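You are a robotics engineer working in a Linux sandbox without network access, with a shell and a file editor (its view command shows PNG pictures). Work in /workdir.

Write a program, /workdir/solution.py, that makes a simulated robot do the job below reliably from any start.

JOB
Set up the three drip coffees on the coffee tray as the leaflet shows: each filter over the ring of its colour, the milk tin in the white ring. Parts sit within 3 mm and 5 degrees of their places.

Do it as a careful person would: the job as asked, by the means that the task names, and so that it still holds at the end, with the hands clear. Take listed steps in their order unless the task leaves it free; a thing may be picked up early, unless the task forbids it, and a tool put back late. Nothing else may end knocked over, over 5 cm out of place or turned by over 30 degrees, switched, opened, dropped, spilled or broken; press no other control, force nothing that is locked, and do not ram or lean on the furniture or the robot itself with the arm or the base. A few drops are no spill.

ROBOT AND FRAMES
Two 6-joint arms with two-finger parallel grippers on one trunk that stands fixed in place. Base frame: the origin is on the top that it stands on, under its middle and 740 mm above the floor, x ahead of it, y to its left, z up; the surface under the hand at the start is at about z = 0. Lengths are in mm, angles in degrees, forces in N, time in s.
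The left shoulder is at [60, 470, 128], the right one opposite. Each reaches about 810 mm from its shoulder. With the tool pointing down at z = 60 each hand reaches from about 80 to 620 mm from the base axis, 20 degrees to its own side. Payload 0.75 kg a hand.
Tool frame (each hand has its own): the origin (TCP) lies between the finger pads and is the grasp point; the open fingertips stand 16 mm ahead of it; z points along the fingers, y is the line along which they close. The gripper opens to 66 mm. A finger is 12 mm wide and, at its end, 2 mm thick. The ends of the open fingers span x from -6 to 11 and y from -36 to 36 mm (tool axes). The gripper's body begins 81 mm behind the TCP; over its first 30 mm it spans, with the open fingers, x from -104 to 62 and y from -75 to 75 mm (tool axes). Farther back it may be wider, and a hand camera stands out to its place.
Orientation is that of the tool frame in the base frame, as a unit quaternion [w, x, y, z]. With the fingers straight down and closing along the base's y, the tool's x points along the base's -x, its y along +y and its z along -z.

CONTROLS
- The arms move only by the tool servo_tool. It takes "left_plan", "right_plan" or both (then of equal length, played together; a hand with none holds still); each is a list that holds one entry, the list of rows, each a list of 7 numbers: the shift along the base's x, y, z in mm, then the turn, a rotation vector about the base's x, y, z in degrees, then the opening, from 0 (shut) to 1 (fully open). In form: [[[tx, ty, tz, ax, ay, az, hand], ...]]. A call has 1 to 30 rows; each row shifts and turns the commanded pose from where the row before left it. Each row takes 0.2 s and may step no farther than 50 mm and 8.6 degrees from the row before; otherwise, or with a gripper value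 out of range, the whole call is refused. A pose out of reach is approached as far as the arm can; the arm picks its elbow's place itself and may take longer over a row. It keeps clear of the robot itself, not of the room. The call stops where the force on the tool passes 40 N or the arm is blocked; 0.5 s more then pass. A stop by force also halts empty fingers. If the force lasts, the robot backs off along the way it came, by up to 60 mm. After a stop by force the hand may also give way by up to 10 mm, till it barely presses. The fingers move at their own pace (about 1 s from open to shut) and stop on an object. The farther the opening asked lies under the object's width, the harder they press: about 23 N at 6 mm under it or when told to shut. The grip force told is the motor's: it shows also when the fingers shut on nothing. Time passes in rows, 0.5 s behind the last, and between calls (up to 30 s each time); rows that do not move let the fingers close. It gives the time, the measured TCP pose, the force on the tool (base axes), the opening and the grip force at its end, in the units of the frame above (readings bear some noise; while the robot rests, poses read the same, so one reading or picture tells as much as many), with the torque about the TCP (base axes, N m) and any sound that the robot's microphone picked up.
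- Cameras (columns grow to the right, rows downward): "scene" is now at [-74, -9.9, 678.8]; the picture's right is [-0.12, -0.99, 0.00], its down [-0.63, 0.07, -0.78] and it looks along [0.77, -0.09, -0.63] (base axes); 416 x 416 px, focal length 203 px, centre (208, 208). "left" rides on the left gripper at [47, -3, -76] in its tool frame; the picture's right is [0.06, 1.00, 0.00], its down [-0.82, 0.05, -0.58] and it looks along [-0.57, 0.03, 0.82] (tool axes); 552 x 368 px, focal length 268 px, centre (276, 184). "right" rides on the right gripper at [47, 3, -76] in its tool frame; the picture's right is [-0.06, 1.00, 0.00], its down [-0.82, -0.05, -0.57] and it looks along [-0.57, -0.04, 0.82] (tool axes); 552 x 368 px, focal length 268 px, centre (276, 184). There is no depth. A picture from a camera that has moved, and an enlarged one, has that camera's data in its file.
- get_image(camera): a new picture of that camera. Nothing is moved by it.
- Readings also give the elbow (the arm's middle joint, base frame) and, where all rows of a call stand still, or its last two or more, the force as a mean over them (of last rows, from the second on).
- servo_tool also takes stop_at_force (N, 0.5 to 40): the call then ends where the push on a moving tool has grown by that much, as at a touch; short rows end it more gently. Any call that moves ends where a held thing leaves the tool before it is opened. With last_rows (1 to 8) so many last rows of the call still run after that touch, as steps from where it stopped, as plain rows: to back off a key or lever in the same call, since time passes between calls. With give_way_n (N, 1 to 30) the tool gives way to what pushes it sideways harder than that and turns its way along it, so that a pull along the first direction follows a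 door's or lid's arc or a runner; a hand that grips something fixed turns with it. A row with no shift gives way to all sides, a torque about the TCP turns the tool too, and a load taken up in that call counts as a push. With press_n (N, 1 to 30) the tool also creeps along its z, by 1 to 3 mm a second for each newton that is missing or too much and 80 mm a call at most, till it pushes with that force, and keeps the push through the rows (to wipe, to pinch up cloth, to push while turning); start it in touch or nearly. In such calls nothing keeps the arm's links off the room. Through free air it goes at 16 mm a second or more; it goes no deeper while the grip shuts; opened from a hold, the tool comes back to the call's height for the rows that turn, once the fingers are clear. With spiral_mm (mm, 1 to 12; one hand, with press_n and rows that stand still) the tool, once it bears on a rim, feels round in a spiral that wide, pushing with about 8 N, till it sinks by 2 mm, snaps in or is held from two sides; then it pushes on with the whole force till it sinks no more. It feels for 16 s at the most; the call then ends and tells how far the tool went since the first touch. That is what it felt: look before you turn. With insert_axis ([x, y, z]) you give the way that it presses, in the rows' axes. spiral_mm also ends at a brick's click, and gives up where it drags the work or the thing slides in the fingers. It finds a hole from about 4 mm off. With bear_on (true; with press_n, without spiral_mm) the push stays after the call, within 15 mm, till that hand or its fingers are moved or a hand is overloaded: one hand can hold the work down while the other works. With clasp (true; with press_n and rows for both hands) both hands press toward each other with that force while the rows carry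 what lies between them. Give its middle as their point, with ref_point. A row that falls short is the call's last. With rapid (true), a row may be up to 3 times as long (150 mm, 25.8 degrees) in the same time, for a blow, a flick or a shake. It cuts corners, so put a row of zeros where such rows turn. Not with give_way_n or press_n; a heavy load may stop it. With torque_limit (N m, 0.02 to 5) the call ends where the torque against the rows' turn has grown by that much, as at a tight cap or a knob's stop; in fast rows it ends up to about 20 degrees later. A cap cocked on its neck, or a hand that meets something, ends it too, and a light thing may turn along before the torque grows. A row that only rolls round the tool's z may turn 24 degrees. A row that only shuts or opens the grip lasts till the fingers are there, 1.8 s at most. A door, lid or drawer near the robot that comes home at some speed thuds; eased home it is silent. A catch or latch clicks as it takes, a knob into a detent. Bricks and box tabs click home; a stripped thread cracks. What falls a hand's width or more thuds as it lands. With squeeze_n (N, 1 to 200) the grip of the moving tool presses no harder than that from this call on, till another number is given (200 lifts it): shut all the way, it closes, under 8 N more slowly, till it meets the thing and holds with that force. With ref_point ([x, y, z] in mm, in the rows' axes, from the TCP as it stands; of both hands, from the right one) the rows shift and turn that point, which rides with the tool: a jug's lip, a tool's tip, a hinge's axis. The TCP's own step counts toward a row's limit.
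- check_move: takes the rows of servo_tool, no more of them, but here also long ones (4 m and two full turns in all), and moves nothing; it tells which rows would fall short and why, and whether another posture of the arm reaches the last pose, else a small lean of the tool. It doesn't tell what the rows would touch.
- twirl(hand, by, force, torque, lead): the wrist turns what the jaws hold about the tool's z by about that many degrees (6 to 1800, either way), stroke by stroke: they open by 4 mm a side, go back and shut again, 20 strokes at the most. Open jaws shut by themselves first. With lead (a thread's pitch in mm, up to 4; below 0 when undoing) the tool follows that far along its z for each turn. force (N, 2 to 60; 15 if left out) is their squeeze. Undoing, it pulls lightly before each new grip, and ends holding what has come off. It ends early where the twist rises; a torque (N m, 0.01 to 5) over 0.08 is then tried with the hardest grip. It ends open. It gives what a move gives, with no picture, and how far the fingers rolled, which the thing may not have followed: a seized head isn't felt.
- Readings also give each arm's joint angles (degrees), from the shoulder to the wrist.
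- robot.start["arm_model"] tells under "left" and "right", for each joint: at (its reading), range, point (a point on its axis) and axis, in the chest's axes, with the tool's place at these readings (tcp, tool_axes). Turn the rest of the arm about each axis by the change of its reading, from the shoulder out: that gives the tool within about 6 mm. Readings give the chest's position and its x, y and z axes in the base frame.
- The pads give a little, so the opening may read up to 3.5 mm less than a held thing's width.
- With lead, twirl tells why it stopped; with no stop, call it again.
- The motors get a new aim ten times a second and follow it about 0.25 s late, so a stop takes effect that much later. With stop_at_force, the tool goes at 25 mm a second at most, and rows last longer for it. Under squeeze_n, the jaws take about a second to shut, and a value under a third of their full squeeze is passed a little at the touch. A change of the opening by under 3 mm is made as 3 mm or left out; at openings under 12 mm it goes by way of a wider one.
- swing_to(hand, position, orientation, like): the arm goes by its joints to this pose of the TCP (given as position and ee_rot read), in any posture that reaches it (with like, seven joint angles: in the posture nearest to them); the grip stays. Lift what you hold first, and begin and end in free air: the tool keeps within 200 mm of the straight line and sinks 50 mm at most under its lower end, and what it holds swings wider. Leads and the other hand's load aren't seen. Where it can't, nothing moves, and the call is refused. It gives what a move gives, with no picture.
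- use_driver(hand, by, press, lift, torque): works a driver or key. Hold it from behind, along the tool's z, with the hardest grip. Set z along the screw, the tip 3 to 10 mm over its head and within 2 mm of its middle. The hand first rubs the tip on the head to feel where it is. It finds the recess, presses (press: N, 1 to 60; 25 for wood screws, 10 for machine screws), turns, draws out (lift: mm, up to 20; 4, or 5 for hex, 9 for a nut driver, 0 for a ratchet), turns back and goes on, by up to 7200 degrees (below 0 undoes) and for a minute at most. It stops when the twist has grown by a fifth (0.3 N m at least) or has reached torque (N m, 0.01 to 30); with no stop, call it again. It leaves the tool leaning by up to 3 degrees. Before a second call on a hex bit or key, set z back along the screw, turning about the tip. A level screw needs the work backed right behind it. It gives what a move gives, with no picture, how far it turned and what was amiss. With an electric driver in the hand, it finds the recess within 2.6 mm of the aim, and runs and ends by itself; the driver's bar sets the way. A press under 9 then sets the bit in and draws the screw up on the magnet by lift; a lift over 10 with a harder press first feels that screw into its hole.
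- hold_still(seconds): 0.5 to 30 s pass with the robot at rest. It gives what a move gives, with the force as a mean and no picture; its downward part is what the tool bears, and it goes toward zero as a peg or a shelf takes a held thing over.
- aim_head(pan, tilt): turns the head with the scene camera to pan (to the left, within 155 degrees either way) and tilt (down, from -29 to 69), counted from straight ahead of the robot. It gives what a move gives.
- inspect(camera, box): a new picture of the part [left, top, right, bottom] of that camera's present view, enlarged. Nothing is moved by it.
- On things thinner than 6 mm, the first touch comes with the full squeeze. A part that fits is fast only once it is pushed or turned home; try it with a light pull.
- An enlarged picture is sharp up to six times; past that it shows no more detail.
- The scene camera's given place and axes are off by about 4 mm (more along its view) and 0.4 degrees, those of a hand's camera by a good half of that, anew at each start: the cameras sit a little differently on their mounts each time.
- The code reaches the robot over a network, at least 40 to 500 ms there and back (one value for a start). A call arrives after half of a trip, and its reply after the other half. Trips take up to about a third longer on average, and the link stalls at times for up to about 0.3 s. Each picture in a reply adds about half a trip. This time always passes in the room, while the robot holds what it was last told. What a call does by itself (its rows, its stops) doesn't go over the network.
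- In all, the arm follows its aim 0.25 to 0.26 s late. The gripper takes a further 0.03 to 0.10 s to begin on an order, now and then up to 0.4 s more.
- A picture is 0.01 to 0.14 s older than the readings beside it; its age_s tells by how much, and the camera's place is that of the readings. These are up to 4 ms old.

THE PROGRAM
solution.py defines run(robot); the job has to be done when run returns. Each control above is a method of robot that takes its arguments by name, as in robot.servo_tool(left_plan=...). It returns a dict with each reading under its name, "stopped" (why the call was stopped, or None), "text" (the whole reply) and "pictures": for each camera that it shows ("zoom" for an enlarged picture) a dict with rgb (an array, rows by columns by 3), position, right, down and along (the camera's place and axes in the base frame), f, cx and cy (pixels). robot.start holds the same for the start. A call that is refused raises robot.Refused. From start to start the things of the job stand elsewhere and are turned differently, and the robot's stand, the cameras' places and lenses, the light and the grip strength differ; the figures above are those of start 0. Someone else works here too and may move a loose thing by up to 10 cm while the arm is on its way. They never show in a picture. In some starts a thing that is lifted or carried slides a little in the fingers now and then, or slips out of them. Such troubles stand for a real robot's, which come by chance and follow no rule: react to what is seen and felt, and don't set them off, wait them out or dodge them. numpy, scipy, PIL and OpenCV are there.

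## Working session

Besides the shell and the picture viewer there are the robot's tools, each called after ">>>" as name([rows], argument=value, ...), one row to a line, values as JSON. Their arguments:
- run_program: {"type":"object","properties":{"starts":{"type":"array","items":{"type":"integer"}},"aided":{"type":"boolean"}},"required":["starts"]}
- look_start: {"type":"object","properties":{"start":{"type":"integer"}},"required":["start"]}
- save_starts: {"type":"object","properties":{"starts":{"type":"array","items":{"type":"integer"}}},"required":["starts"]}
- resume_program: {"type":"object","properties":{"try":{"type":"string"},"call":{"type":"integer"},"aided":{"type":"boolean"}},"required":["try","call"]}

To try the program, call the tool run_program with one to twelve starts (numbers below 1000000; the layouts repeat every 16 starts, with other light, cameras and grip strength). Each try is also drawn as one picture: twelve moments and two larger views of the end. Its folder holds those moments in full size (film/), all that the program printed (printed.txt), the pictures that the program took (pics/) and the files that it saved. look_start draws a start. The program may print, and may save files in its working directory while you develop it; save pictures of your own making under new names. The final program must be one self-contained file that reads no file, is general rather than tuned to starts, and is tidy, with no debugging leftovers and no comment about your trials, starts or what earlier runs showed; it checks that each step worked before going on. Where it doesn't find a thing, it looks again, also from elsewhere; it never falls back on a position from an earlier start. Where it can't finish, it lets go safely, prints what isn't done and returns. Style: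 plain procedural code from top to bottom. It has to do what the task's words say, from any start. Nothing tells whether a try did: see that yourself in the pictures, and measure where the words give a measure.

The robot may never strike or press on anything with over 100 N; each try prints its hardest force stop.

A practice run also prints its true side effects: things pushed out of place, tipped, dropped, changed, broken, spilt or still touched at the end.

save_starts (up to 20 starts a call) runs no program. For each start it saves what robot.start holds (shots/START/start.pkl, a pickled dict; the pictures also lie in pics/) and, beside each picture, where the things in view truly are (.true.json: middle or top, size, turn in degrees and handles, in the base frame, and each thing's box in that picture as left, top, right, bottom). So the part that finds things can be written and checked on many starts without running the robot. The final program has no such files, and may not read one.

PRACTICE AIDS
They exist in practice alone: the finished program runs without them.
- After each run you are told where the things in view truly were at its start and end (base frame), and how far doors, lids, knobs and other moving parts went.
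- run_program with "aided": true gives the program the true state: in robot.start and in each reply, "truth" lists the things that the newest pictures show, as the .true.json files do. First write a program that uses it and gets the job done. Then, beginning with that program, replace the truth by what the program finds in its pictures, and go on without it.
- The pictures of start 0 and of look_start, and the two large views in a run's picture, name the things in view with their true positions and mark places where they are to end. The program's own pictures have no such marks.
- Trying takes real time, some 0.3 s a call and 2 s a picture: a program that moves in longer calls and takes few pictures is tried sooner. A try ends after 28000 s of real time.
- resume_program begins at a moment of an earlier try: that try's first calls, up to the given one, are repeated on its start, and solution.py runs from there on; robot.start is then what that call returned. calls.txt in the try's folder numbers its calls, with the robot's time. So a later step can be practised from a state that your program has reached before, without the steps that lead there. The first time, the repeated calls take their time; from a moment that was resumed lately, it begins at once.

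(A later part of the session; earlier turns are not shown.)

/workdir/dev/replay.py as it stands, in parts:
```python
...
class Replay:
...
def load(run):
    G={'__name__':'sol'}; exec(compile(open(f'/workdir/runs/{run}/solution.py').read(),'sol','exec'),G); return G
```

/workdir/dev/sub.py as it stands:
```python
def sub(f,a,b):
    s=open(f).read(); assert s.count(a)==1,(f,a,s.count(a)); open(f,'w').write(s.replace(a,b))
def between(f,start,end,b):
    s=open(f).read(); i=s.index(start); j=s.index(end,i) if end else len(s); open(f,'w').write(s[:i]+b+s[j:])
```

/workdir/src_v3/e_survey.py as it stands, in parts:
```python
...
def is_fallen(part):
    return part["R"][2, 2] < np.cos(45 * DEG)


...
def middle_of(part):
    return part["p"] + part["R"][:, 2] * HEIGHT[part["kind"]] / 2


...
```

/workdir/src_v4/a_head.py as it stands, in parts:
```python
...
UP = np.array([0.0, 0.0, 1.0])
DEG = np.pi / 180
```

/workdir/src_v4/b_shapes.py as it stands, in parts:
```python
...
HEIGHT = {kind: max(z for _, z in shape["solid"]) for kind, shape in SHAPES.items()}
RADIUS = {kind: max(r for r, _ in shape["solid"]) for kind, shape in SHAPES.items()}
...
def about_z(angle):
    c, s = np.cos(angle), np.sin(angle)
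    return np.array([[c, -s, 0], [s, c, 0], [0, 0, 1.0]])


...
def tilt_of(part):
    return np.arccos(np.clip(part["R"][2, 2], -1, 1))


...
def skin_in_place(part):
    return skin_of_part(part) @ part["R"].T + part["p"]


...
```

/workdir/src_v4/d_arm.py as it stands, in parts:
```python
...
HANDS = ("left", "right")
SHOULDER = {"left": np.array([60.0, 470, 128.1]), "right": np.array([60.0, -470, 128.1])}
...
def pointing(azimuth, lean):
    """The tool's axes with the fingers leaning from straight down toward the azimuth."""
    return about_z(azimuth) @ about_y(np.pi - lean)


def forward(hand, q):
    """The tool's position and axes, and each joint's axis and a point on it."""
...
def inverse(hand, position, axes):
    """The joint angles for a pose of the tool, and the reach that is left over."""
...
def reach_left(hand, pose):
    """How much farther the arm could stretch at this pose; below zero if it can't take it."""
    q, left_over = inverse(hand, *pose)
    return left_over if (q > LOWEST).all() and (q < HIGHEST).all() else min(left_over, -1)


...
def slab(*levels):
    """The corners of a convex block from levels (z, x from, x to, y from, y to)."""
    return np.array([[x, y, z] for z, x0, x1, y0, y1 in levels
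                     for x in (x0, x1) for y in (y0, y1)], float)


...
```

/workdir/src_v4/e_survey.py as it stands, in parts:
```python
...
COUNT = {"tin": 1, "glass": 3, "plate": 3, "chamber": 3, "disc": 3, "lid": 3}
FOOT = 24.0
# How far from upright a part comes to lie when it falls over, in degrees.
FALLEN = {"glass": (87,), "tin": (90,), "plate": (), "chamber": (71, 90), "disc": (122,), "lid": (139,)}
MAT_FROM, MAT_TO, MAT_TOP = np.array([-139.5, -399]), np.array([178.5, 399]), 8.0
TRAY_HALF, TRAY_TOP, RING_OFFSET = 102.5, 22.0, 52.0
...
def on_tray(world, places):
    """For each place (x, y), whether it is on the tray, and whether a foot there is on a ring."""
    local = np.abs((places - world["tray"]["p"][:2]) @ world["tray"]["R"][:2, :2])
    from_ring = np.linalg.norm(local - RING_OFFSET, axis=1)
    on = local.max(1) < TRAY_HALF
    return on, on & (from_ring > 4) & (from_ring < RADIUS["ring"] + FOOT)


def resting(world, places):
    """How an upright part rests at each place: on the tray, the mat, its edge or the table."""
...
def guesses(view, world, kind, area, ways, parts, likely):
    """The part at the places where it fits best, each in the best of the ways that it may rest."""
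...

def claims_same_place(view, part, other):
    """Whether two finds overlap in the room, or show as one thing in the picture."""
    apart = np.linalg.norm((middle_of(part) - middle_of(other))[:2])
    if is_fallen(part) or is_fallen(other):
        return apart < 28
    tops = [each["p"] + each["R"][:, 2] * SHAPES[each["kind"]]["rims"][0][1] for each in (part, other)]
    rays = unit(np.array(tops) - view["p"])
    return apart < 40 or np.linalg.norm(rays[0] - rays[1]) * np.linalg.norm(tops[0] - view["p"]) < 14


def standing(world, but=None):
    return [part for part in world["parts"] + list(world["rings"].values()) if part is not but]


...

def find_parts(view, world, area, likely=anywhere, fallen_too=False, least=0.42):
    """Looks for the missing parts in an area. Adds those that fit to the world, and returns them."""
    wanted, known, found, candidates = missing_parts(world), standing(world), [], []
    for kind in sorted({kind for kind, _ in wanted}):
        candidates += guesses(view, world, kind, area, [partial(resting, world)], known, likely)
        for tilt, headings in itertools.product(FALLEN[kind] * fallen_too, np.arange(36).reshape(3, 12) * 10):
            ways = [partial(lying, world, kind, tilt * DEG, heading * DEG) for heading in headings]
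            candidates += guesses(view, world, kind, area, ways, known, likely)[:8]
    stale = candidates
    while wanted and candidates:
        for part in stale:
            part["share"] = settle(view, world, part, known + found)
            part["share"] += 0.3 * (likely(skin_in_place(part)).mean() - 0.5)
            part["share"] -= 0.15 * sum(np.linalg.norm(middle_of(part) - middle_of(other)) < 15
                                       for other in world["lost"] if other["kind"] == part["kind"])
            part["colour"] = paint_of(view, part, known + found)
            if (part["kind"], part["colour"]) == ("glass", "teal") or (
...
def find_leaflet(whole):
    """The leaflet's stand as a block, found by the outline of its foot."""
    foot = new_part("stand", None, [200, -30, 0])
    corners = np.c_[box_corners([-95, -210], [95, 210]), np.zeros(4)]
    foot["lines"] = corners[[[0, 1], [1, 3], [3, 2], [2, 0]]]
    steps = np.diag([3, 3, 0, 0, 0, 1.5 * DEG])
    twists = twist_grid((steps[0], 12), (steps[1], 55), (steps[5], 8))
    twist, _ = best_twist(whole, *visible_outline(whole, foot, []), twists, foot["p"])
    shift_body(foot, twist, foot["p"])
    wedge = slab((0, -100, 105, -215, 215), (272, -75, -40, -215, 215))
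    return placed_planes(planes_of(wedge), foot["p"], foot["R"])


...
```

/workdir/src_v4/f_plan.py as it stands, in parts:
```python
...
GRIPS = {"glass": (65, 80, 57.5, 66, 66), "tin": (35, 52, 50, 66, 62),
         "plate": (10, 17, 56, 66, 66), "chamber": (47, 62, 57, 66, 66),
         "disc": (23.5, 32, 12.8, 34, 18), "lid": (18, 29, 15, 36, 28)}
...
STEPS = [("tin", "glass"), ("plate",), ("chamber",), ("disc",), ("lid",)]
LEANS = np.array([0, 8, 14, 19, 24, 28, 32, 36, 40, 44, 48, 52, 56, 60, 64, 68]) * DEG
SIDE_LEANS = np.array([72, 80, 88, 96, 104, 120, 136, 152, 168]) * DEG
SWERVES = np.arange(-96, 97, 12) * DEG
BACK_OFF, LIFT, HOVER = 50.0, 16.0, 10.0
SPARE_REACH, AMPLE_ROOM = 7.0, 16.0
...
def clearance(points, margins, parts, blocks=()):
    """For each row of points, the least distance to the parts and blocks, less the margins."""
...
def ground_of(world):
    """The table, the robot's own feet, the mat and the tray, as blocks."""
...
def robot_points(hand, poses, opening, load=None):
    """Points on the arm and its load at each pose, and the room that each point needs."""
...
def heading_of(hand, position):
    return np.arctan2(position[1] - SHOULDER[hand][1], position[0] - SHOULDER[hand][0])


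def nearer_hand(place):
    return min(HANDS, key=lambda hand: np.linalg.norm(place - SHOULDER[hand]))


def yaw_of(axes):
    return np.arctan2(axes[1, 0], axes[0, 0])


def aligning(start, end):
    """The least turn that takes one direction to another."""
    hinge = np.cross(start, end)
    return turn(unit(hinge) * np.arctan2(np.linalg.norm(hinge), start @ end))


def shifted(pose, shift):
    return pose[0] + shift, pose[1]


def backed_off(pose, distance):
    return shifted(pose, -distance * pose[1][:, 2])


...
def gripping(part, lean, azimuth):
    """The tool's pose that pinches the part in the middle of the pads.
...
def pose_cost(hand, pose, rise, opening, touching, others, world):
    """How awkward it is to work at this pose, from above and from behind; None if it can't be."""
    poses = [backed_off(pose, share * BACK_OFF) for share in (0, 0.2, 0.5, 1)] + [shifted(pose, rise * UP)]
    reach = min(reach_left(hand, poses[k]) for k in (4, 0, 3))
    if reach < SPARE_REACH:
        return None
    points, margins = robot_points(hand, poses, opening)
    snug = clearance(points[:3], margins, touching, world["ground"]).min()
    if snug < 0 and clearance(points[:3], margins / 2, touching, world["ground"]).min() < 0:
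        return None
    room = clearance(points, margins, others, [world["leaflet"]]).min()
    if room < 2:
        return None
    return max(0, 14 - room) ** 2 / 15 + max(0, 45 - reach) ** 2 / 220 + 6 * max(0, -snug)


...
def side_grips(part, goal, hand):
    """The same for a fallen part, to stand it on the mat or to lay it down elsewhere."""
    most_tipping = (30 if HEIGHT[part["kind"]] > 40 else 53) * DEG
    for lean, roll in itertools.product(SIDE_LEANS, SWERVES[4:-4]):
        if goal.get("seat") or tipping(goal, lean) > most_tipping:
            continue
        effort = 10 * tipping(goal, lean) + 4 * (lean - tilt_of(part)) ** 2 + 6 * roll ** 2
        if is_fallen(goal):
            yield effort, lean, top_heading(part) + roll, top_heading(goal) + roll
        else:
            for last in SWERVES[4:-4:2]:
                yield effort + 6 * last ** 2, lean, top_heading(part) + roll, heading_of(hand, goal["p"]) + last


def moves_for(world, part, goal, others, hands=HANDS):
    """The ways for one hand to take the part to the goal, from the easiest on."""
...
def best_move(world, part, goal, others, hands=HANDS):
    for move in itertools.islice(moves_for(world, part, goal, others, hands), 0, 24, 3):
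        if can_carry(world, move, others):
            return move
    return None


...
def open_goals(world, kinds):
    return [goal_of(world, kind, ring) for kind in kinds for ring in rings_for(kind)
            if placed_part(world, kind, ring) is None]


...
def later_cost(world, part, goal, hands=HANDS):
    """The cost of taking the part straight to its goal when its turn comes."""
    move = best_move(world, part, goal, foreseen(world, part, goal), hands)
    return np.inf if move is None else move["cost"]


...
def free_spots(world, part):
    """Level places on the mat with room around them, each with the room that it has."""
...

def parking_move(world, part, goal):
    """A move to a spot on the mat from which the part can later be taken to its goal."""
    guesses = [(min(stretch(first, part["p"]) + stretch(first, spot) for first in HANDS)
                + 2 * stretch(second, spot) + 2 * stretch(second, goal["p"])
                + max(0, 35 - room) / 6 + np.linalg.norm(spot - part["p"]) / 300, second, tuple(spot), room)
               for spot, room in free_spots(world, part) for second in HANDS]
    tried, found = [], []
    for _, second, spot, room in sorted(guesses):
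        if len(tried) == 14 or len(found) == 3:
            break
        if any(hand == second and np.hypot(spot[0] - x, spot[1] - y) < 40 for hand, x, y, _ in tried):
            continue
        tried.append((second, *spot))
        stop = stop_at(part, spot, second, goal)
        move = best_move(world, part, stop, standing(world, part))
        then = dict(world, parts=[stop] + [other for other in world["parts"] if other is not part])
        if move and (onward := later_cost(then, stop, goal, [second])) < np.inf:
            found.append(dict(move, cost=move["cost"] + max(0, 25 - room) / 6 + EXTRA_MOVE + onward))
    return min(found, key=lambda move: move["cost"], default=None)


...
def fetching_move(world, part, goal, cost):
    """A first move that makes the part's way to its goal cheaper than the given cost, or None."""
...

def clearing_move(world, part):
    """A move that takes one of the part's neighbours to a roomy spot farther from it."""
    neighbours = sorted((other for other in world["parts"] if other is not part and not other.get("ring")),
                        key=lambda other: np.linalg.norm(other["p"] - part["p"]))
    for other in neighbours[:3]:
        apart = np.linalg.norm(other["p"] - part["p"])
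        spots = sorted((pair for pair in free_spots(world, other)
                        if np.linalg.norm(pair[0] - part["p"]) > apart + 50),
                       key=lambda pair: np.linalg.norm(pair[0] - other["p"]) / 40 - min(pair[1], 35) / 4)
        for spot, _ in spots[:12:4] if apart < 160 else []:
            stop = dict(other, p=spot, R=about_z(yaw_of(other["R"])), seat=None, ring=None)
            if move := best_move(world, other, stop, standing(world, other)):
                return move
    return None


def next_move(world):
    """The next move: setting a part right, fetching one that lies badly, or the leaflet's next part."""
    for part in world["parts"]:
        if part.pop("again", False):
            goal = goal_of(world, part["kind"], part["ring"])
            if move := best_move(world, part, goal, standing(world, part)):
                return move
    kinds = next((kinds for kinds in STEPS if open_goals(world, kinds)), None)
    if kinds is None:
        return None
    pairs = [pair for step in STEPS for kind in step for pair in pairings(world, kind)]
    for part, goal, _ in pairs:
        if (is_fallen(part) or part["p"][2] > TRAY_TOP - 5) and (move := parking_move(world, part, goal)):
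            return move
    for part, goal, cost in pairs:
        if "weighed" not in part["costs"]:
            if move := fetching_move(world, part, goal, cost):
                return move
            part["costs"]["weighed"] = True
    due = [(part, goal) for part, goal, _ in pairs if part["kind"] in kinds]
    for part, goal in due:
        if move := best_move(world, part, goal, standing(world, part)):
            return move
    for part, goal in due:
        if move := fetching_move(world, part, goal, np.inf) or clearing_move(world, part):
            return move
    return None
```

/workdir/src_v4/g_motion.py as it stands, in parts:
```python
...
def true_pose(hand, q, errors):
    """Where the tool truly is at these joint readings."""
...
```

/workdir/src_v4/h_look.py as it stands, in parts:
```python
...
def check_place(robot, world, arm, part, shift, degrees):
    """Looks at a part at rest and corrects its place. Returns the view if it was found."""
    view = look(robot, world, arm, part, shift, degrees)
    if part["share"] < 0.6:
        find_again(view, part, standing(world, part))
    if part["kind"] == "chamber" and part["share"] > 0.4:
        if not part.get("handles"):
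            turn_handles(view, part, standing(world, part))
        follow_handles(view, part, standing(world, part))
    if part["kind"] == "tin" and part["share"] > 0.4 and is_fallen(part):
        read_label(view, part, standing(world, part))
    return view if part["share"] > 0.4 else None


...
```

```bash
cd /workdir/dev; python3 - <<'E'
from sub import *
f='../src/e_survey.py'
sub(f,'''# How far from upright a part comes to lie when it falls over, in degrees.
FALLEN = {"glass": (87,), "tin": (90,), "plate": (), "chamber": (71, 90), "disc": (122,), "lid": (139,)}
''','''# How far from upright a dropped part may come to rest, propped up or fallen over, in degrees.
TIPPED = {"glass": (22, 87), "tin": (22, 90), "plate": (22,), "chamber": (22, 46, 71, 90),
          "disc": (22, 122), "lid": (22, 139)}
''')
sub(f,'''        for tilt, headings in itertools.product(FALLEN[kind] * fallen_too, np.arange(36).reshape(3, 12) * 10):
            ways = [partial(lying, world, kind, tilt * DEG, heading * DEG) for heading in headings]
            candidates += guesses(view, world, kind, area, ways, known, likely)[:8]
''','''        for tilt in TIPPED[kind] * tipped_too:
            for headings in np.arange(0, 360, 10 if tilt > 30 else 30).reshape(-1, 12):
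                ways = [partial(lying, world, kind, tilt * DEG, angle * DEG) for angle in headings]
                candidates += guesses(view, world, kind, area, ways, known, likely)[:8]
''')
sub(f,'likely=anywhere, fallen_too=False','likely=anywhere, tipped_too=False')
sub(f,'''def claims_same_place(view, part, other):
    """Whether two finds overlap in the room, or show as one thing in the picture."""
    apart = np.linalg.norm((middle_of(part) - middle_of(other))[:2])
    if is_fallen(part) or is_fallen(other):
        return apart < 28
''','''def reaches_into(part, other):
    """Whether a part goes well into the body of a glass, a tin or a chamber."""
    x, y, z = ((skin_in_place(part) - other["p"]) @ other["R"]).T
    within = (np.hypot(x, y) < FOOT - 4) & (z > 5) & (z < HEIGHT[other["kind"]] - 5)
    return HEIGHT[other["kind"]] > 40 and within.sum() > 2


def claims_same_place(view, part, other):
    """Whether two finds overlap in the room, or show as one thing in the picture."""
    apart = np.linalg.norm((middle_of(part) - middle_of(other))[:2])
    if max(tilt_of(part), tilt_of(other)) > 20 * DEG:
        return apart < 28 or apart < 80 and (reaches_into(part, other) or reaches_into(other, part))
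''')
sub(f,'wedge = slab((0, -100, 105, -215, 215), (272, -75, -40, -215, 215))','wedge = slab((0, -100, 99, -215, 215), (272, -75, -45, -215, 215))')
f='../src/f_plan.py'
sub(f,'for lean, roll in itertools.product(SIDE_LEANS, SWERVES[4:-4]):','for lean, roll in itertools.product(SIDE_LEANS, SWERVES / 2):')
sub(f,'''def parking_move(world, part, goal):''','''def imagined(world, gone, come=()):
    """The world as it would be without some parts, and with some others."""
    kept = [part for part in world["parts"] if not any(part is other for other in gone)]
    return dict(world, parts=[*come, *kept])


def parking_move(world, part, goal):''')
sub(f,'''        then = dict(world, parts=[stop] + [other for other in world["parts"] if other is not part])
        if move and (onward := later_cost(then, stop, goal, [second])) < np.inf:''','''        then = imagined(world, [part], [stop])
        if move and (onward := later_cost(then, stop, goal, [second])) < np.inf:''')
sub(f,'''        then = dict(world, parts=[stop] + [other for other in world["parts"] if other is not part])
        if move and (onward := parking_move(then, stop, goal)):''','''        if move and (onward := parking_move(imagined(world, [part], [stop]), stop, goal)):''')
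between(f,'def clearing_move','def next_move','''def can_take(world, part):
    return any(moves_for(world, part, dict(part, seat=None), standing(world, part)))


def neighbours_of(world, part):
    """The loose parts around a part, from the nearest on."""
    others = [other for other in world["parts"] if other is not part and not other.get("ring")]
    return sorted(others, key=lambda other: np.linalg.norm(other["p"] - part["p"]))[:5]


def in_the_way(world, part):
    """The fewest neighbours that have to go for a hand to get at the part."""
    groups = (group for count in range(4)
              for group in itertools.combinations(neighbours_of(world, part), count))
    return next((group for group in groups if can_take(imagined(world, group), part)), ())


def clearing_move(world, part, neighbours):
    """A move that takes one of these neighbours to a roomy spot, out of the way to the part."""
    for other in neighbours:
        apart = np.linalg.norm(other["p"] - part["p"])
        spots = [(np.linalg.norm(spot - other["p"]) / 40 - min(room, 35) / 4, tuple(spot))
                 for spot, room in free_spots(world, other)
                 if np.linalg.norm(spot - part["p"]) > apart + 50]
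        for _, spot in sorted(spots)[:40:5]:
            stop = dict(other, p=np.array(spot), R=about_z(yaw_of(other["R"])), seat=None)
            move = best_move(world, other, stop, standing(world, other))
            if move and can_take(imagined(world, neighbours, [stop]), part):
                return move
    return None


''')
sub(f,'''    for part, goal, cost in pairs:
        if "weighed" not in part["costs"]:
            if move := fetching_move(world, part, goal, cost):
                return move
            part["costs"]["weighed"] = True
''','''    for part, goal, cost in sorted(pairs, key=lambda pair: pair[2] < np.inf):
        if "weighed" not in part["costs"]:
            move = fetching_move(world, part, goal, cost)
            if move is None and cost == np.inf:
                move = clearing_move(world, part, in_the_way(world, part))
            if move:
                return move
            part["costs"]["weighed"] = True
''')
sub(f,'''        if move := fetching_move(world, part, goal, np.inf) or clearing_move(world, part):
            return move''','''        blocking = in_the_way(world, part) or neighbours_of(world, part)[:2]
        if move := fetching_move(world, part, goal, np.inf) or clearing_move(world, part, blocking):
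            return move''')
f='../src/h_look.py'
sub(f,'''    if part["share"] < 0.6:
        find_again''','''    if part["share"] < (0.4 if part["kind"] == "disc" and part.get("seat") else 0.6):
        find_again''')
E
sed -i 's/FALLEN\[kind\]/TIPPED[kind]/' t59.py; grep -n FALLEN *.py ../src/*.py
cat > t66.py <<'E'
# planner stress test on mixed layouts: t66.py from to
from lib import *
import time,copy
WS=[pickle.load(open(f'/workdir/dev/cache/world{s}.pkl','rb')) for s in range(16)]
for W in WS:
    W['leaflet']=find_leaflet(W['head']); W['ground']=ground_of(W); W.pop('head'); W.pop('whole')
def gap(W,p,xy): return min(np.linalg.norm(xy-o['p'][:2])-RADIUS[o['kind']]-RADIUS[p['kind']]-8*(o['kind']=='chamber')-8*(p['kind']=='chamber') for o in W['parts'] if o is not p)
def okay(W,p,xy,least):
    off=np.abs((np.r_[xy,0]-W['tray']['p'])@W['tray']['R'])[:2].max()-TRAY_HALF
    return gap(W,p,xy)>least and off>RADIUS[p['kind']]+8 and 240<xy[0]<690 and xy[1]>-570 and xy[1]<W['tray']['p'][1]+400 and (W['leaflet']@np.r_[xy,10,1]).max()>RADIUS[p['kind']]+5
def place(W,p,xy,yaw):
    pos,R=resting(W,xy[None]); p.update(p=pos[0],R=R[0]@about_z(yaw),costs={})
def layout(seed):
    rng=np.random.default_rng(seed); W=copy.deepcopy(WS[seed%16]); d=np.r_[rng.normal(0,4,2),0]
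    for b in W['parts']+list(W['rings'].values())+[W['tray'],W['mat']]: b['p']=b['p']+d
    W['ground']=ground_of(W)
    for p in list(rng.permutation(np.array(W['parts'],object)))*2:
        V=WS[rng.integers(16)]; q=rng.choice([q for q in V['parts'] if (q['kind'],q['colour'])==(p['kind'],p['colour'])])
        xy=(q['p']-V['tray']['p']+W['tray']['p'])[:2]+rng.normal(0,8,2)
        if okay(W,p,xy,15): place(W,p,xy,rng.uniform(0,np.pi) if rng.random()<.6 else yaw_of(q['R']))
    return W,rng
def apply(W,m):
    p,g=m['part'],m['goal']
    if is_fallen(g): p.update(costs={},p=g['p'].copy(),R=g['R'].copy(),ring=None,seat=None); return
    p.update(costs={},p=g['p'].copy(),R=about_z(yaw_of(aligning(g['R'][:,2],UP)@g['R'])),ring=g.get('ring'),seat=g.get('seat'))
    if p['kind']=='disc' and g.get('ring'): p['p'][2]=126
    if not g.get('ring'): p['p'][2]=22 if on_tray(W,p['p'][None,:2])[0][0] else 8
def name(p): return p['kind'][:2]+(p['colour'] or ' ')[0].upper().strip()
def play(seed,verbose=False):
    W,rng=layout(seed); t0=time.time(); out=[]; when=rng.integers(18); worst=0
    for k in range(40):
        if not open_goals(W,COUNT): break
        m=next_move(W)
        if m and k==when:
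            p=m['part']
            for _ in range(100):
                a=rng.uniform(0,2*np.pi); xy=p['p'][:2]+rng.uniform(50,100)*np.array([np.cos(a),np.sin(a)])
                if okay(W,p,xy,12): place(W,p,xy,rng.uniform(0,np.pi)); out.append('PUSH %s%s'%(name(p),xy.round())); break
            for p in W['parts']: p['costs']={}
            m=next_move(W)
        if m is None:
            out.append('STUCK '+str([(name(p),p['p'][:2].round().tolist()) for kinds in STEPS for p in W['parts'] if not p.get('ring') and p['kind'] in kinds][:3])); pickle.dump(W,open(f'/tmp/stuck{seed}.pkl','wb')); break
        p,g,h=m['part'],m['goal'],m['hand']
        if verbose or not g.get('ring') or m['cost']>22: out.append('%s(%d,%d)>%s %s%.0f c%.0f'%(name(p),*p['p'][:2],g.get('ring') or '(%d,%d)'%tuple(g['p'][:2]),h[0],m['lean']/DEG,m['cost']))
        apply(W,m)
    print(seed,'t%.0f n%d'%(time.time()-t0,k),' | '.join(out),flush=True)
if __name__=='__main__':
    for s in eval(sys.argv[1]): play(s,len(sys.argv)>2)
E
export OMP_NUM_THREADS=1; (timeout 560 python3 t66.py "range(0,60,2)" > /tmp/p0.txt 2>&1 & timeout 560 python3 t66.py "range(1,60,2)" > /tmp/p1.txt 2>&1; wait); cat /tmp/p0.txt /tmp/p1.txt | cut -c1-250
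```

```text
t52.py:7:        ways=[partial(lying,w,kind,t*DEG,h*DEG) for t in FALLEN[kind] for h in range(0,360,12)] or [partial(resting,w)]
t57.py:8:        g,s=scan(view,kind,area,partial(lying,w,kind,FALLEN[kind][0]*DEG,h*DEG),standing(w),3.0); i=np.unravel_index(s.argmax(),s.shape); print(h,g[i],'%.2f'%s.max(),end=' | ')
t57.py:10:    ways=[partial(lying,w,kind,FALLEN[kind][0]*DEG,h*DEG) for h in range(0,360,12)]
0 t19 n20 di(655,-61)>(484,-12) r44 c23 | di(484,-12)>(375,321) l28 c9 | liT(550,325)>(484,-12) l24 c16 | liT(484,-12)>(557,-361) r19 c10 | PUSH di[ 568. -262.]
2 t23 n18 liT(509,236)>(478,-20) l28 c15 | liT(478,-20)>(387,-280) r19 c9
4 t46 n19 di(635,-99)>(547,-235) r36 c13 | liT(549,287)>(474,-67) l36 c14 | liT(474,-67)>(457,-253) r14 c6 | PUSH liT[ 540. -220.] | liR(659,22)>red l64 c36
6 t11 n16 
8 t20 n18 liT(483,230)>(464,-27) l24 c13 | liT(464,-27)>(556,-358) r14 c7 | PUSH liR[661.  14.] | liR(660,14)>red l64 c38
10 t38 n23 chR(359,126)>(476,-70) l36 c13 | chR(476,-70)>(603,-329) r14 c4 | liR(639,-29)>(567,-240) r44 c17 | di(634,188)>(476,-70) l36 c12 | di(476,-70)>(549,-402) r14 c4 | liT(489,199)>(476,-70) l36 c21 | liT(476,-70)>(620,-185) r24 c12 | PUSH chR
12 t19 n17 liR(648,30)>(485,340) l48 c25 | PUSH liR[577. 344.]
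14 t16 n19 liR(672,-37)>(595,-293) r68 c52 | liT(597,226)>(491,-32) l32 c15 | liT(491,-32)>(575,-383) r19 c8 | PUSH gl[ 319. -446.]
16 t15 n17 liR(668,-19)>(554,-322) r68 c53 | PUSH liR[ 610. -405.]
18 t25 n21 plG(651,-28)>(583,-282) r48 c24 | di(650,228)>(475,-23) l28 c10 | di(475,-23)>(619,-372) r19 c12 | liT(501,232)>(475,-23) l28 c18 | liT(475,-23)>(547,-372) r14 c12 | PUSH gl[500. 298.]
20 t33 n18 liT(500,214)>(475,-61) l32 c14 | liT(475,-61)>(548,-410) r14 c6 | PUSH ti[299. 248.]
22 t30 n19 chR(398,137)>(380,150) l0 c12 | liT(478,236)>(470,-21) l28 c15 | liT(470,-21)>(578,-191) r19 c7
24 t18 n20 di(660,295)>(476,-20) l36 c13 | di(476,-20)>(568,-333) r19 c13 | liT(489,230)>(476,-20) l28 c13 | liT(476,-20)>(586,-243) r19 c8 | PUSH di[389. 315.]
26 t54 n19 PUSH chR[338. 135.] | chR(337,134)>(472,-80) r64 c48 | chR(472,-80)>(546,-411) r14 c6 | liT(484,177)>(472,-80) l36 c15 | liT(472,-80)>(581,-231) r8 c6 | STUCK [('liR', [671.0, 1.0])]
28 t44 n17 liT(500,249)>(481,-15) l28 c16 | liT(481,-15)>(519,-364) r28 c11 | PUSH gl[ 424. -382.] | STUCK [('liR', [676.0, -19.0])]
30 t18 n18 liT(506,225)>(494,-25) l28 c17 | liT(494,-25)>(615,-358) r19 c11 | PUSH plT[ 656. -216.] | liR(677,72)>red l64 c34
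32 t29 n8 liT(593,335)>(487,-8) l24 c16 | liT(487,-8)>(578,-340) r19 c11 | STUCK [('plG', [678.0, 27.0]), ('chG', [384.0, -174.0]), ('chT', [505.0, -403.0])]
34 t27 n19 PUSH di[633. -51.] | di(633,-51)>(602,-301) r40 c13 | liT(494,234)>(477,-23) l28 c17 | liT(477,-23)>(602,-373) r19 c12
36 t37 n19 chR(388,91)>(472,-67) l36 c18 | chR(472,-67)>(545,-416) r14 c4 | liT(508,188)>(472,-67) l36 c15 | liT(472,-67)>(617,-398) r8 c7 | PUSH di[ 426. -231.] | STUCK [('liR', [672.0, 18.0])]
1 t70 n22 chR(398,44)>(375,59) l8 c15 | gl(605,236)>(537,239) l19 c1 | liT(685,133)>(483,-114) l48 c23 | liT(483,-114)>(555,-444) r8 c5 | liR(604,58)>(483,-114) l44 c20 | liR(483,-114)>(465,-444) r8 c6
3 t21 n20 PUSH chR[628. 214.] | liR(655,8)>(488,-32) l52 c27 | liR(488,-32)>(400,-400) r19 c5 | liT(550,318)>(488,-32) l32 c17 | liT(488,-32)>(471,-220) r19 c10
5 t34 n20 di(670,-89)>(479,-24) r52 c33 | di(479,-24)>(406,220) l28 c10 | liT(496,232)>(479,-24) l28 c17 | liT(479,-24)>(498,-355) r19 c12
7 t16 n18 liT(600,337)>(488,-15) l28 c15 | liT(488,-15)>(578,-365) r24 c9 | PUSH di[624. 260.]
9 t25 n20 di(679,-78)>(557,-200) r60 c42 | chR(398,148)>(392,157) l0 c13 | PUSH liT[475. 314.] | liT(475,313)>(483,-13) l24 c18 | liT(483,-13)>(485,-201) r24 c12
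11 t31 n20 PUSH plG[653.  75.] | di(486,144)>(490,-17) l24 c16 | di(490,-17)>(397,-275) r24 c15 | liT(598,263)>(490,-17) l28 c18 | liT(490,-17)>(560,-187) r24 c9
13 t53 n20 liT(533,211)>(492,-79) l40 c16 | liT(492,-79)>(545,-428) r14 c6 | chR(401,86)>(492,-79) l40 c19 | chR(492,-79)>(599,-356) r14 c6 | di(675,-148)>teal r56 c38 | di(674,198)>gold l44 c22
15 t21 n18 liT(570,357)>(463,-21) l24 c12 | liT(463,-21)>(607,-353) r19 c7 | PUSH gl[ 453. -482.]
17 t35 n21 chR(379,49)>(432,-464) r24 c6 | liT(510,140)>(396,93) l8 c10 | ti(368,243)>(378,21) l8 c12 | liR(643,52)>(486,-115) l48 c20 | liR(486,-115)>(450,-284) r8 c5 | PUSH plR[ 530. -436.]
19 t21 n20 liR(645,16)>(478,-18) l48 c25 | liR(478,-18)>(552,-349) r19 c7 | liT(600,249)>(478,-18) l28 c15 | liT(478,-18)>(624,-367) r19 c10 | PUSH plT[ 677. -134.]
21 t48 n8 di(682,-103)>(484,-12) r52 c30 | di(484,-12)>(375,231) l28 c9 | PUSH gl[498. 327.] | STUCK [('plG', [667.0, -5.0]), ('chR', [399.0, 147.0]), ('chT', [528.0, -405.0])]
23 t33 n18 liT(594,324)>(490,-16) l28 c17 | liT(490,-16)>(562,-365) r24 c11 | PUSH plR[ 462. -300.]
25 t22 n18 liT(514,242)>(488,-14) l28 c16 | liT(488,-14)>(545,-363) r19 c10 | PUSH plG[553. 168.] | liR(676,59)>red l60 c27
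27 t28 n8 PUSH liT[507. 195.] | liT(506,194)>(495,-19) l28 c16 | liT(495,-19)>(563,-369) r19 c10 | STUCK [('plG', [668.0, -17.0]), ('chG', [412.0, -166.0]), ('chR', [387.0, 131.0])]
29 t88 n19 liT(416,201)>(483,-66) l36 c20 | liT(483,-66)>(375,-308) r28 c11 | PUSH chR[482. 113.] | chR(482,113)>(465,123) l8 c20
```

```bash
cd /workdir/dev; pgrep -fa t66; grep -n "def in_the_way\|def imagined\|TIPPED\|def reaches_into" ../src/*.py; cat > t67.py <<'E'
from t66 import *
for seed in map(int,sys.argv[1:]):
    W,rng=layout(seed); S=pickle.load(open(f'/tmp/stuck{seed}.pkl','rb'))
    q=[p for kinds in STEPS for p in S['parts'] if not p.get('ring') and p['kind'] in kinds][0]
    p=min(W['parts'],key=lambda p:np.linalg.norm(p['p']-q['p'])); h=nearer_hand(p['p'])
    print(seed,name(p),p['p'].round(),'tilt %.0f'%(tilt_of(p)/DEG),'tray',W['tray']['p'].round(),h,'far %.0f'%np.linalg.norm((p['p']-SHOULDER[h])[:2]),'take',can_take(W,p),[name(o) for o in in_the_way(W,p)])
    for h in HANDS:
      row=[]
      for lean in list(LEANS[-4:])+[72*DEG,76*DEG,80*DEG]:
        LEANS0=LEANS
        import lib; lib.grip_of=lambda part,lean: GRIPS[part['kind']]
        pose=gripping(p,lean,heading_of(h,p['p'])); poses=[backed_off(pose,s*BACK_OFF) for s in(0,.2,.5,1)]+[shifted(pose,LIFT*UP)]
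        pts,m=robot_points(h,poses,GRIPS[p['kind']][3])
        row.append('%2.0f:%4.0f/%3.0f/%3.0f'%(lean/DEG,min(reach_left(h,poses[k]) for k in(4,0,3)),clearance(pts[:3],m,[p],W['ground']).min(),clearance(pts,m,standing(W,p),[]).min()))
      print('   ',h[0],' '.join(row))
E
OMP_NUM_THREADS=1 python3 t67.py 26 28 32 36 21 27
```

```text
../src/e_survey.py:12:TIPPED = {"glass": (22, 87), "tin": (22, 90), "plate": (22,), "chamber": (22, 46, 71, 90),
../src/e_survey.py:245:def reaches_into(part, other):
../src/e_survey.py:280:        for tilt in TIPPED[kind] * tipped_too:
../src/f_plan.py:408:def imagined(world, gone, come=()):
../src/f_plan.py:489:def in_the_way(world, part):
26 liR [671.   1.   4.] tilt 10 tray [473. -80.  22.] left far 770 take False []
    l 56: -21/  5/ 14 60: -11/  5/  9 64:  -1/  5/  3 68:  -1/  4/ 16 72:  -1/  1/ 16 76:  -1/ -5/ 14 80:  -1/-11/  5
    r 56: -23/  5/ 16 60: -12/  5/ 16 64:  -3/  5/ 16 68:  -1/  2/ 16 72:  -1/ -5/  7 76:  -1/ -9/  4 80:  -1/-15/  4
28 liR [676. -19.   5.] tilt 12 tray [482. -16.  22.] right far 763 take False []
    l 56: -40/  5/ 16 60: -29/  5/ 16 64: -19/  5/ 14 68: -10/ -0/  7 72:  -3/ -3/  1 76:  -1/ -8/ -2 80:  -1/-14/ -4
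    r 56: -18/  5/ 11 60:  -7/  5/  8 64:  -1/  5/  3 68:  -1/  0/ -2 72:  -1/ -3/ -4 76:  -1/-10/ -5 80:  -1/-14/ -6
32 plG [678.  27.   5.] tilt 13 tray [487.  -9.  22.] left far 760 take False []
    l 56: -16/  0/ 16 60:  -5/  0/ 16 64:  -1/  0/ 15 68:  -1/ -5/  9 72:  -1/ -8/  4 76:  -1/-15/  3 80:  -1/-16/  0
    r 56: -47/  0/ 16 60: -37/  0/ 13 64: -27/  0/  7 68: -19/ -5/  1 72: -11/ -9/ -6 76:  -5/-12/-10 80:  -1/-19/-15
36 liR [672.  18.   4.] tilt 10 tray [473. -68.  22.] left far 761 take False []
    l 56: -12/  5/ 16 60:  -2/  5/ 16 64:  -1/  5/ 16 68:  -1/  4/ 16 72:  -1/  2/ 16 76:  -1/ -5/ 16 80:  -1/-11/ 10
    r 56: -33/  5/ 16 60: -22/  5/ 16 64: -13/  5/ 16 68:  -4/  3/ 14 72:  -1/ -3/ 10 76:  -1/ -9/  7 80:  -1/-13/  8
21 plG [667.  -5.   7.] tilt 16 tray [484. -13.  22.] right far 765 take False []
    l 56: -33/  0/ 16 60: -22/  0/ 15 64: -12/  0/ 10 68:  -3/ -2/  4 72:  -1/ -7/ -0 76:  -1/-13/ -2 80:  -1/-16/ -4
    r 56: -28/  0/ 14 60: -17/  0/ 11 64:  -7/  0/  5 68:  -1/ -1/  0 72:  -1/ -7/ -6 76:  -1/-13/ -7 80:  -1/-16/ -6
27 plG [668. -17.   8.] tilt 0 tray [495. -20.  22.] right far 758 take False []
    l 56:  -5/  0/ -7 60:  -1/ -7/ -7 64:  -1/-15/ -7 68:  -1/-23/ -7 72:  -1/-27/ -7 76:  -1/-32/ -7 80:  -1/-29/ -7
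    r 56:  -1/  0/ -7 60:  -1/ -7/ -7 64:  -1/-15/ -7 68:  -1/-23/ -7 72:  -1/-27/ -7 76:  -1/-32/ -7 80:  -1/-30/-10
```

```bash
cd /workdir/dev; python3 - <<'E'
from sub import *
f='../src/f_plan.py'
sub(f,'''    if reach < SPARE_REACH:
        return None
''','''    if reach < 0:
        return None
''')
sub(f,'''    return max(0, 14 - room) ** 2 / 15 + max(0, 45 - reach) ** 2 / 220 + 6 * max(0, -snug)
''','''    return (max(0, 14 - room) ** 2 / 15 + 6 * max(0, -snug)
            + max(0, 45 - reach) ** 2 / 220 + 2 * max(0, SPARE_REACH - reach))
''')
E
cat > t68.py <<'E'
# real layouts with a shifted world: t68.py "layouts" "offsets"
import t66
from t66 import *
def shifted_layout(key):
    s,dx,dy=key; W=copy.deepcopy(WS[s]); true={0:(482,-20),1:(482,-120),2:(482,-20),3:(482,-20),4:(482,-70),8:(482,-20),11:(490,-24),15:(481,-18)}.get(s)
    d=np.r_[dx,dy,0]+(np.r_[true,0]-W['tray']['p']*[1,1,0] if true else 0)
    for b in W['parts']+list(W['rings'].values())+[W['tray'],W['mat']]: b['p']=b['p']+d
    W['ground']=ground_of(W); 
    class N:
        def integers(s,n): return -1
    return W,N()
t66.layout=shifted_layout
for s in eval(sys.argv[1]):
    for d in eval(sys.argv[2]): play((s,*d))
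E
export OMP_NUM_THREADS=1; (timeout 560 python3 t68.py "[2,11,8]" "[(8,6),(12,10),(14,0)]" > /tmp/p0.txt 2>&1 & (timeout 560 python3 t66.py "[26,28,32,36,21,27]";python3 t68.py "[3,1]" "[(10,-8),(10,8)]")  > /tmp/p1.txt 2>&1; wait); cat /tmp/p0.txt /tmp/p1.txt | cut -c1-290
```

```text
(2, 8, 6) t26 n17 liT(510,243)>(490,-14) l28 c17 | liT(490,-14)>(561,-363) r24 c12 | STUCK [('liR', [675.0, -16.0])]
(2, 12, 10) t26 n17 liT(514,247)>(494,-10) l28 c18 | liT(494,-10)>(565,-359) r24 c12 | STUCK [('liR', [679.0, -12.0])]
(2, 14, 0) t29 n17 liT(516,237)>(496,-20) l28 c18 | liT(496,-20)>(567,-369) r24 c12 | STUCK [('liR', [681.0, -22.0])]
(11, 8, 6) t24 n8 liT(606,263)>(498,-18) l28 c17 | liT(498,-18)>(532,-169) r24 c11 | STUCK [('plG', [671.0, -15.0]), ('chG', [411.0, -176.0]), ('chR', [415.0, 142.0])]
(11, 12, 10) t20 n8 liT(610,267)>(502,-14) l28 c17 | liT(502,-14)>(536,-165) r24 c11 | STUCK [('plG', [675.0, -11.0]), ('chG', [415.0, -172.0]), ('chR', [419.0, 146.0])]
(11, 14, 0) t19 n8 liT(612,257)>(504,-24) l32 c17 | liT(504,-24)>(538,-175) r24 c11 | STUCK [('plG', [677.0, -21.0]), ('chG', [417.0, -182.0]), ('chR', [421.0, 136.0])]
(8, 8, 6) t25 n19 liR(669,-16)>(383,-237) r60 c36 | liT(509,243)>(490,-14) l28 c16 | liT(490,-14)>(546,-363) r19 c10
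(8, 12, 10) t28 n17 liT(513,247)>(494,-10) l28 c16 | liT(494,-10)>(550,-359) r24 c11 | STUCK [('liR', [674.0, -12.0])]
(8, 14, 0) t28 n19 liR(675,-22)>(389,-243) r60 c36 | liT(515,237)>(496,-20) l28 c16 | liT(496,-20)>(552,-369) r19 c10
26 t63 n20 PUSH chR[338. 135.] | chR(337,134)>(364,92) l0 c28 | chR(364,92)>(472,-80) l36 c17 | chR(472,-80)>(546,-411) r14 c6 | liT(484,177)>(472,-80) l36 c15 | liT(472,-80)>(581,-231) r8 c6 | STUCK [('liR', [671.0, 1.0])]
28 t47 n17 liT(500,249)>(481,-15) l28 c16 | liT(481,-15)>(519,-364) r28 c11 | PUSH gl[ 424. -382.] | STUCK [('liR', [676.0, -19.0])]
32 t26 n8 liT(593,335)>(487,-8) l24 c16 | liT(487,-8)>(578,-340) r19 c11 | STUCK [('plG', [678.0, 27.0]), ('chG', [384.0, -174.0]), ('chT', [505.0, -403.0])]
36 t39 n19 chR(388,91)>(472,-67) l36 c18 | chR(472,-67)>(545,-416) r14 c4 | liT(508,188)>(472,-67) l36 c15 | liT(472,-67)>(617,-398) r8 c7 | PUSH di[ 426. -231.] | STUCK [('liR', [672.0, 18.0])]
21 t51 n8 di(682,-103)>(484,-12) r52 c30 | di(484,-12)>(375,231) l28 c9 | PUSH gl[498. 327.] | STUCK [('plG', [667.0, -5.0]), ('chR', [399.0, 147.0]), ('chT', [528.0, -405.0])]
27 t28 n8 PUSH liT[507. 195.] | liT(506,194)>(495,-19) l28 c16 | liT(495,-19)>(563,-369) r19 c10 | STUCK [('plG', [668.0, -17.0]), ('chG', [412.0, -166.0]), ('chR', [387.0, 131.0])]
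(3, 10, -8) t19 n21 chR(637,140)>(635,199) l32 c4 | liR(659,13)>(492,-28) l52 c27 | liR(492,-28)>(385,-395) r19 c5 | liT(511,229)>(492,-28) l28 c17 | liT(492,-28)>(619,-358) r19 c9
(3, 10, 8) t15 n20 liR(659,29)>(492,-12) l48 c36 | liR(492,-12)>(385,-379) r24 c6 | liT(511,245)>(492,-12) l28 c17 | liT(492,-12)>(619,-342) r24 c10
(1, 10, -8) t37 n21 chR(406,30)>(384,45) l14 c10 | liT(602,126)>(492,-128) l48 c23 | liT(492,-128)>(618,-332) r8 c5 | liR(674,-46)>(492,-128) r68 c53 | liR(492,-128)>(438,-440) r8 c6
(1, 10, 8) t42 n17 chR(406,46)>(618,-316) r24 c18 | liT(602,142)>(384,61) l24 c17 | STUCK [('liR', [675.0, -30.0])]
```

```bash
cd /workdir/dev; cat > t69.py <<'E'
import sys; args=sys.argv[1:]; sys.argv=['x','[]','[]']
from t68 import *
import lib
lib.grip_of=lambda part,lean: GRIPS[part['kind']]
for key in eval(args[0]):
    W,_=shifted_layout(key); p=min(W['parts'],key=lambda p:np.linalg.norm(p['p'][:2]-[680,-20])); h=nearer_hand(p['p'])
    print(key,name(p),p['p'].round(),'tilt %.0f'%(tilt_of(p)/DEG),h,'far %.0f'%np.linalg.norm((p['p']-SHOULDER[h])[:2]),'   reach/pitch0/pitch back/snug/room')
    for lean in range(54,75,3):
        row=[]
        for sw in (-24,-16,-8,0,8,16,24):
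            pose=gripping(p,lean*DEG,heading_of(h,p['p'])+sw*DEG); poses=[backed_off(pose,s*BACK_OFF) for s in(0,.2,.5,1)]+[shifted(pose,LIFT*UP)]
            pts,m=robot_points(h,poses,GRIPS[p['kind']][3]); Q=[inverse(h,*x) for x in poses]
            row.append('%3.0f/%2.0f/%2.0f/%3.0f/%3.0f'%(min(q[1] for q in Q),Q[0][0][4]/DEG,min(q[0][4] for q in Q)/DEG,clearance(pts[:3],m,[p],W['ground']).min(),clearance(pts,m,standing(W,p),[]).min()))
        print('  ',lean,' | '.join(row))
E
OMP_NUM_THREADS=1 python3 t69.py "[(2,8,6),(11,8,6),(1,10,8)]"; cat > t70.py <<'E'
from lib import *
from replay import *
import re,glob
for r in sorted(glob.glob('/workdir/runs/02[03]_*')):
    r=r.split('/')[-1]; R=Replay(r); s=int(r.split('start')[1])%16
    true={1:(482,-120),4:(482,-70),10:(482,-70),13:(482,-70),11:(490,-24),15:(481,-18)}.get(s,(482,-20))
    ks=sorted(k for k in R.S if isinstance(k,int)); w=R.S[ks[0]][0]; out=''
    for h in HANDS:
        A=[R.S[k][1] for k in ks if R.S[k][1]['hand']==h]
        for arm in (A[2],A[-1]):
            pl=w['tray']['p']+[180,0,0]; pose=pl,pointing(heading_of(h,pl),62*DEG); aim=pose
            for _ in range(3):
                q=inverse(h,*aim)[0]; read,tr=forward(h,q),true_pose(h,q,arm['errors']); aim=read[0]+pose[0]-tr[0],pose[1]@tr[1].T@read[1]
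            out+=' %s %5.1f'%(h[0],inverse(h,*aim)[1]-inverse(h,*pose)[1])
    print(r,(w['tray']['p'][:2]-true).round(),out)
E
python3 t70.py
```

```text
(2, 8, 6) liR [675. -16.   6.] tilt 18 right far 765    reach/pitch0/pitch back/snug/room
   54 -58/62/62/  5/ 16 | -49/59/59/  5/ 16 | -43/57/57/  5/ 16 | -42/56/56/  5/ 16 | -44/57/57/  5/ 16 | -49/59/59/  5/ 16 | -58/63/63/  5/ 14
   57 -50/59/59/  5/ 16 | -40/56/56/  5/ 16 | -34/53/53/  5/ 16 | -32/52/52/  5/ 16 | -35/53/53/  5/ 16 | -41/56/56/  5/ 16 | -50/60/60/  5/ 11
   60 -42/56/56/  5/ 16 | -32/52/52/  5/ 16 | -26/50/45/  5/ 16 | -24/49/43/  5/ 16 | -26/50/46/  5/ 16 | -32/53/53/  5/ 12 | -42/57/57/  5/  6
   63 -34/54/54/  5/ 16 | -24/49/43/  5/ 16 | -18/46/36/  5/ 16 | -15/45/34/  5/ 16 | -18/46/38/  5/ 14 | -24/49/46/  5/  8 | -35/54/54/  5/  2
   66 -27/51/48/  5/ 11 | -16/46/36/  5/ 11 | -10/42/28/  5/ 11 |  -8/41/27/  5/ 14 | -10/43/31/  5/ 10 | -17/46/39/  5/  3 | -28/51/51/  5/ -3
   69 -21/48/41/  4/  6 |  -9/42/30/  4/  6 |  -3/39/22/  4/  5 |  -0/35/20/  4/  8 |  -3/39/26/  4/  5 | -10/43/34/  4/ -2 | -21/48/45/  4/ -8
   72 -15/45/37/  4/  0 |  -3/39/25/  3/  0 |   4/28/16/  1/  0 |   6/25/14/  0/  3 |   4/30/21/  0/ 15 |  -3/40/31/  3/ -7 | -15/46/42/  2/-12
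(11, 8, 6) plG [671. -15.   8.] tilt 0 right far 762    reach/pitch0/pitch back/snug/room
   54 -10/47/38/  0/ -7 |  -0/40/29/  0/ -7 |   6/31/21/  0/ -7 |   8/28/18/  0/ -7 |   6/31/21/  0/  0 |   0/40/29/  0/ 14 | -10/47/38/  0/  6
   57  -4/45/35/ -1/ -7 |   6/32/25/ -1/ -7 |  12/24/16/ -1/ -7 |  14/21/12/ -1/ -7 |  12/24/16/ -1/ -2 |   6/32/25/ -1/ 11 |  -4/45/35/  0/  0
   60   1/40/33/ -7/ -7 |  11/27/22/ -7/ -7 |  18/19/12/ -7/ -7 |  20/15/ 6/ -7/ -7 |  18/19/12/ -7/ -4 |  12/27/22/ -7/  7 |   1/40/33/ -2/  5
   63   5/35/31/-13/ -7 |  17/23/21/-13/ -7 |  23/14/10/-13/ -7 |  26/ 9/ 1/-13/ -7 |  23/14/10/-13/ -4 |  17/23/21/ -9/  4 |   5/35/31/ -4/  2
   66   9/32/31/-19/ -7 |  21/21/20/-19/ -7 |  28/11/10/-19/ -7 |  30/ 4/ 1/-19/ -7 |  28/11/10/-18/ -4 |  21/21/20/-14/  1 |   9/32/31/ -8/ -1
   69  13/31/30/-25/ -7 |  24/20/20/-25/ -7 |  32/10/10/-25/ -7 |  34/ 1/ 0/-25/ -7 |  32/10/10/-21/ -4 |  24/20/20/-17/ -5 |  13/31/30/-11/ -6
   72  15/30/30/-30/ -7 |  27/20/20/-30/ -7 |  35/11/11/-30/ -7 |  37/ 6/ 5/-27/ -7 |  35/11/11/-24/ -4 |  27/20/20/-21/ -6 |  15/30/30/-16/ -7
(1, 10, 8) liR [675. -30.   6.] tilt 19 right far 756    reach/pitch0/pitch back/snug/room
   54 -55/64/64/  5/ 16 | -46/61/61/  5/ 16 | -41/59/59/  5/ 16 | -39/58/58/  5/ 16 | -41/59/59/  5/ 16 | -46/61/61/  5/ 16 | -55/64/64/  5/ 16
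   57 -47/61/61/  5/ 16 | -37/58/58/  5/ 16 | -31/55/55/  5/ 16 | -29/54/54/  5/ 16 | -31/55/55/  5/ 16 | -37/58/58/  5/ 16 | -47/61/61/  5/ 15
   60 -39/58/58/  5/ 16 | -29/54/54/  5/ 16 | -22/52/46/  5/ 16 | -20/51/44/  5/ 16 | -22/52/47/  5/ 16 | -29/54/54/  5/ 16 | -39/58/58/  5/ 12
   63 -31/55/55/  5/ 16 | -20/51/44/  5/ 16 | -14/48/37/  5/ 16 | -12/47/35/  5/ 16 | -14/48/39/  5/ 16 | -20/51/46/  5/ 16 | -31/56/56/  5/  8
   66 -23/52/48/  5/ 11 | -13/48/36/  5/ 11 |  -6/45/30/  5/ 12 |  -4/43/28/  5/ 16 |  -6/45/32/  5/ 16 | -13/48/40/  5/ 13 | -23/53/51/  5/  4
   69 -17/50/42/  4/  5 |  -5/44/30/  4/  5 |   2/36/23/  4/  7 |   4/33/22/  4/ 14 |   2/37/27/  4/ 16 |  -5/45/35/  4/ 10 | -17/50/46/  4/  0
   72 -10/47/37/  4/  1 |   1/36/25/  4/  0 |   9/27/17/  4/  3 |  11/25/16/  2/ 10 |   9/29/22/  3/ 16 |   1/38/32/  4/ 16 | -10/47/43/  4/ -4
020_start100 [ 0. -1.]  l   1.4 l   0.5 r  -4.9 r  -7.8
020_start101 [ 5. -1.]  l   5.3 l   8.4 r   2.5 r   1.8
020_start102 [ 4. -5.]  l   5.8 l   6.0 r   3.1 r   2.9
020_start103 [-3.  0.]  l  -4.7 l  -8.1 r   5.2 r   6.6
020_start104 [ 6. -5.]  l  10.4 l  12.9 r   2.0 r   2.8
020_start105 [-6. 10.]  l -12.6 l -19.0 r   4.5 r   5.4
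020_start106 [ 0. -4.]  l   2.3 l   4.0 r  -0.2 r  -0.2
020_start107 [-7. -4.]  l   1.4 l  -0.0 r  -9.3 r  -6.7
020_start108 [3. 5.]  l  -0.9 l  -2.6 r   0.6 r  -0.9
020_start109 [-1. -3.]  l   5.0 l   3.4 r  -0.5 r  -0.8
020_start110 [13.  7.]  l   1.8 l   1.3 r  15.3 r  17.9
020_start111 [3. 1.]  l   3.4 l   3.8 r   2.3 r   2.5
023_start107 [-7. -4.]  l   1.0 l   0.4 r  -4.0 r  -7.2
023_start111 [3. 1.]  l   3.4 l   4.2 r   2.4 r   1.7
023_start112 [ 4. -1.]  l   5.1 l   5.7 r   2.1 r   1.6
023_start113 [5. 5.]  l  -3.1 l  -5.2 r   5.4 r   6.4
023_start114 [-3.  1.]  l  -5.3 l  -9.2 r  -2.6 r  -4.4
023_start115 [ 6. -5.]  l   4.8 l   6.3 r  -0.2 r  -1.1
023_start116 [-2.  6.]  l  -4.4 l  -6.6 r  -3.8 r  -6.8
023_start117 [1. 4.]  l  -0.2 l   0.8 r   2.9 r   1.9
023_start118 [ 2. -3.]  l   2.8 l   1.6 r   2.6 r   2.3
023_start119 [6. 0.]  l  -0.5 l   0.2 r  10.0 r  12.1
023_start120 [ 0. -8.]  l   9.0 l  10.3 r  -1.3 r  -3.4
023_start121 [3. 0.]  l  -1.5 l  -5.4 r   5.8 r   7.2
```

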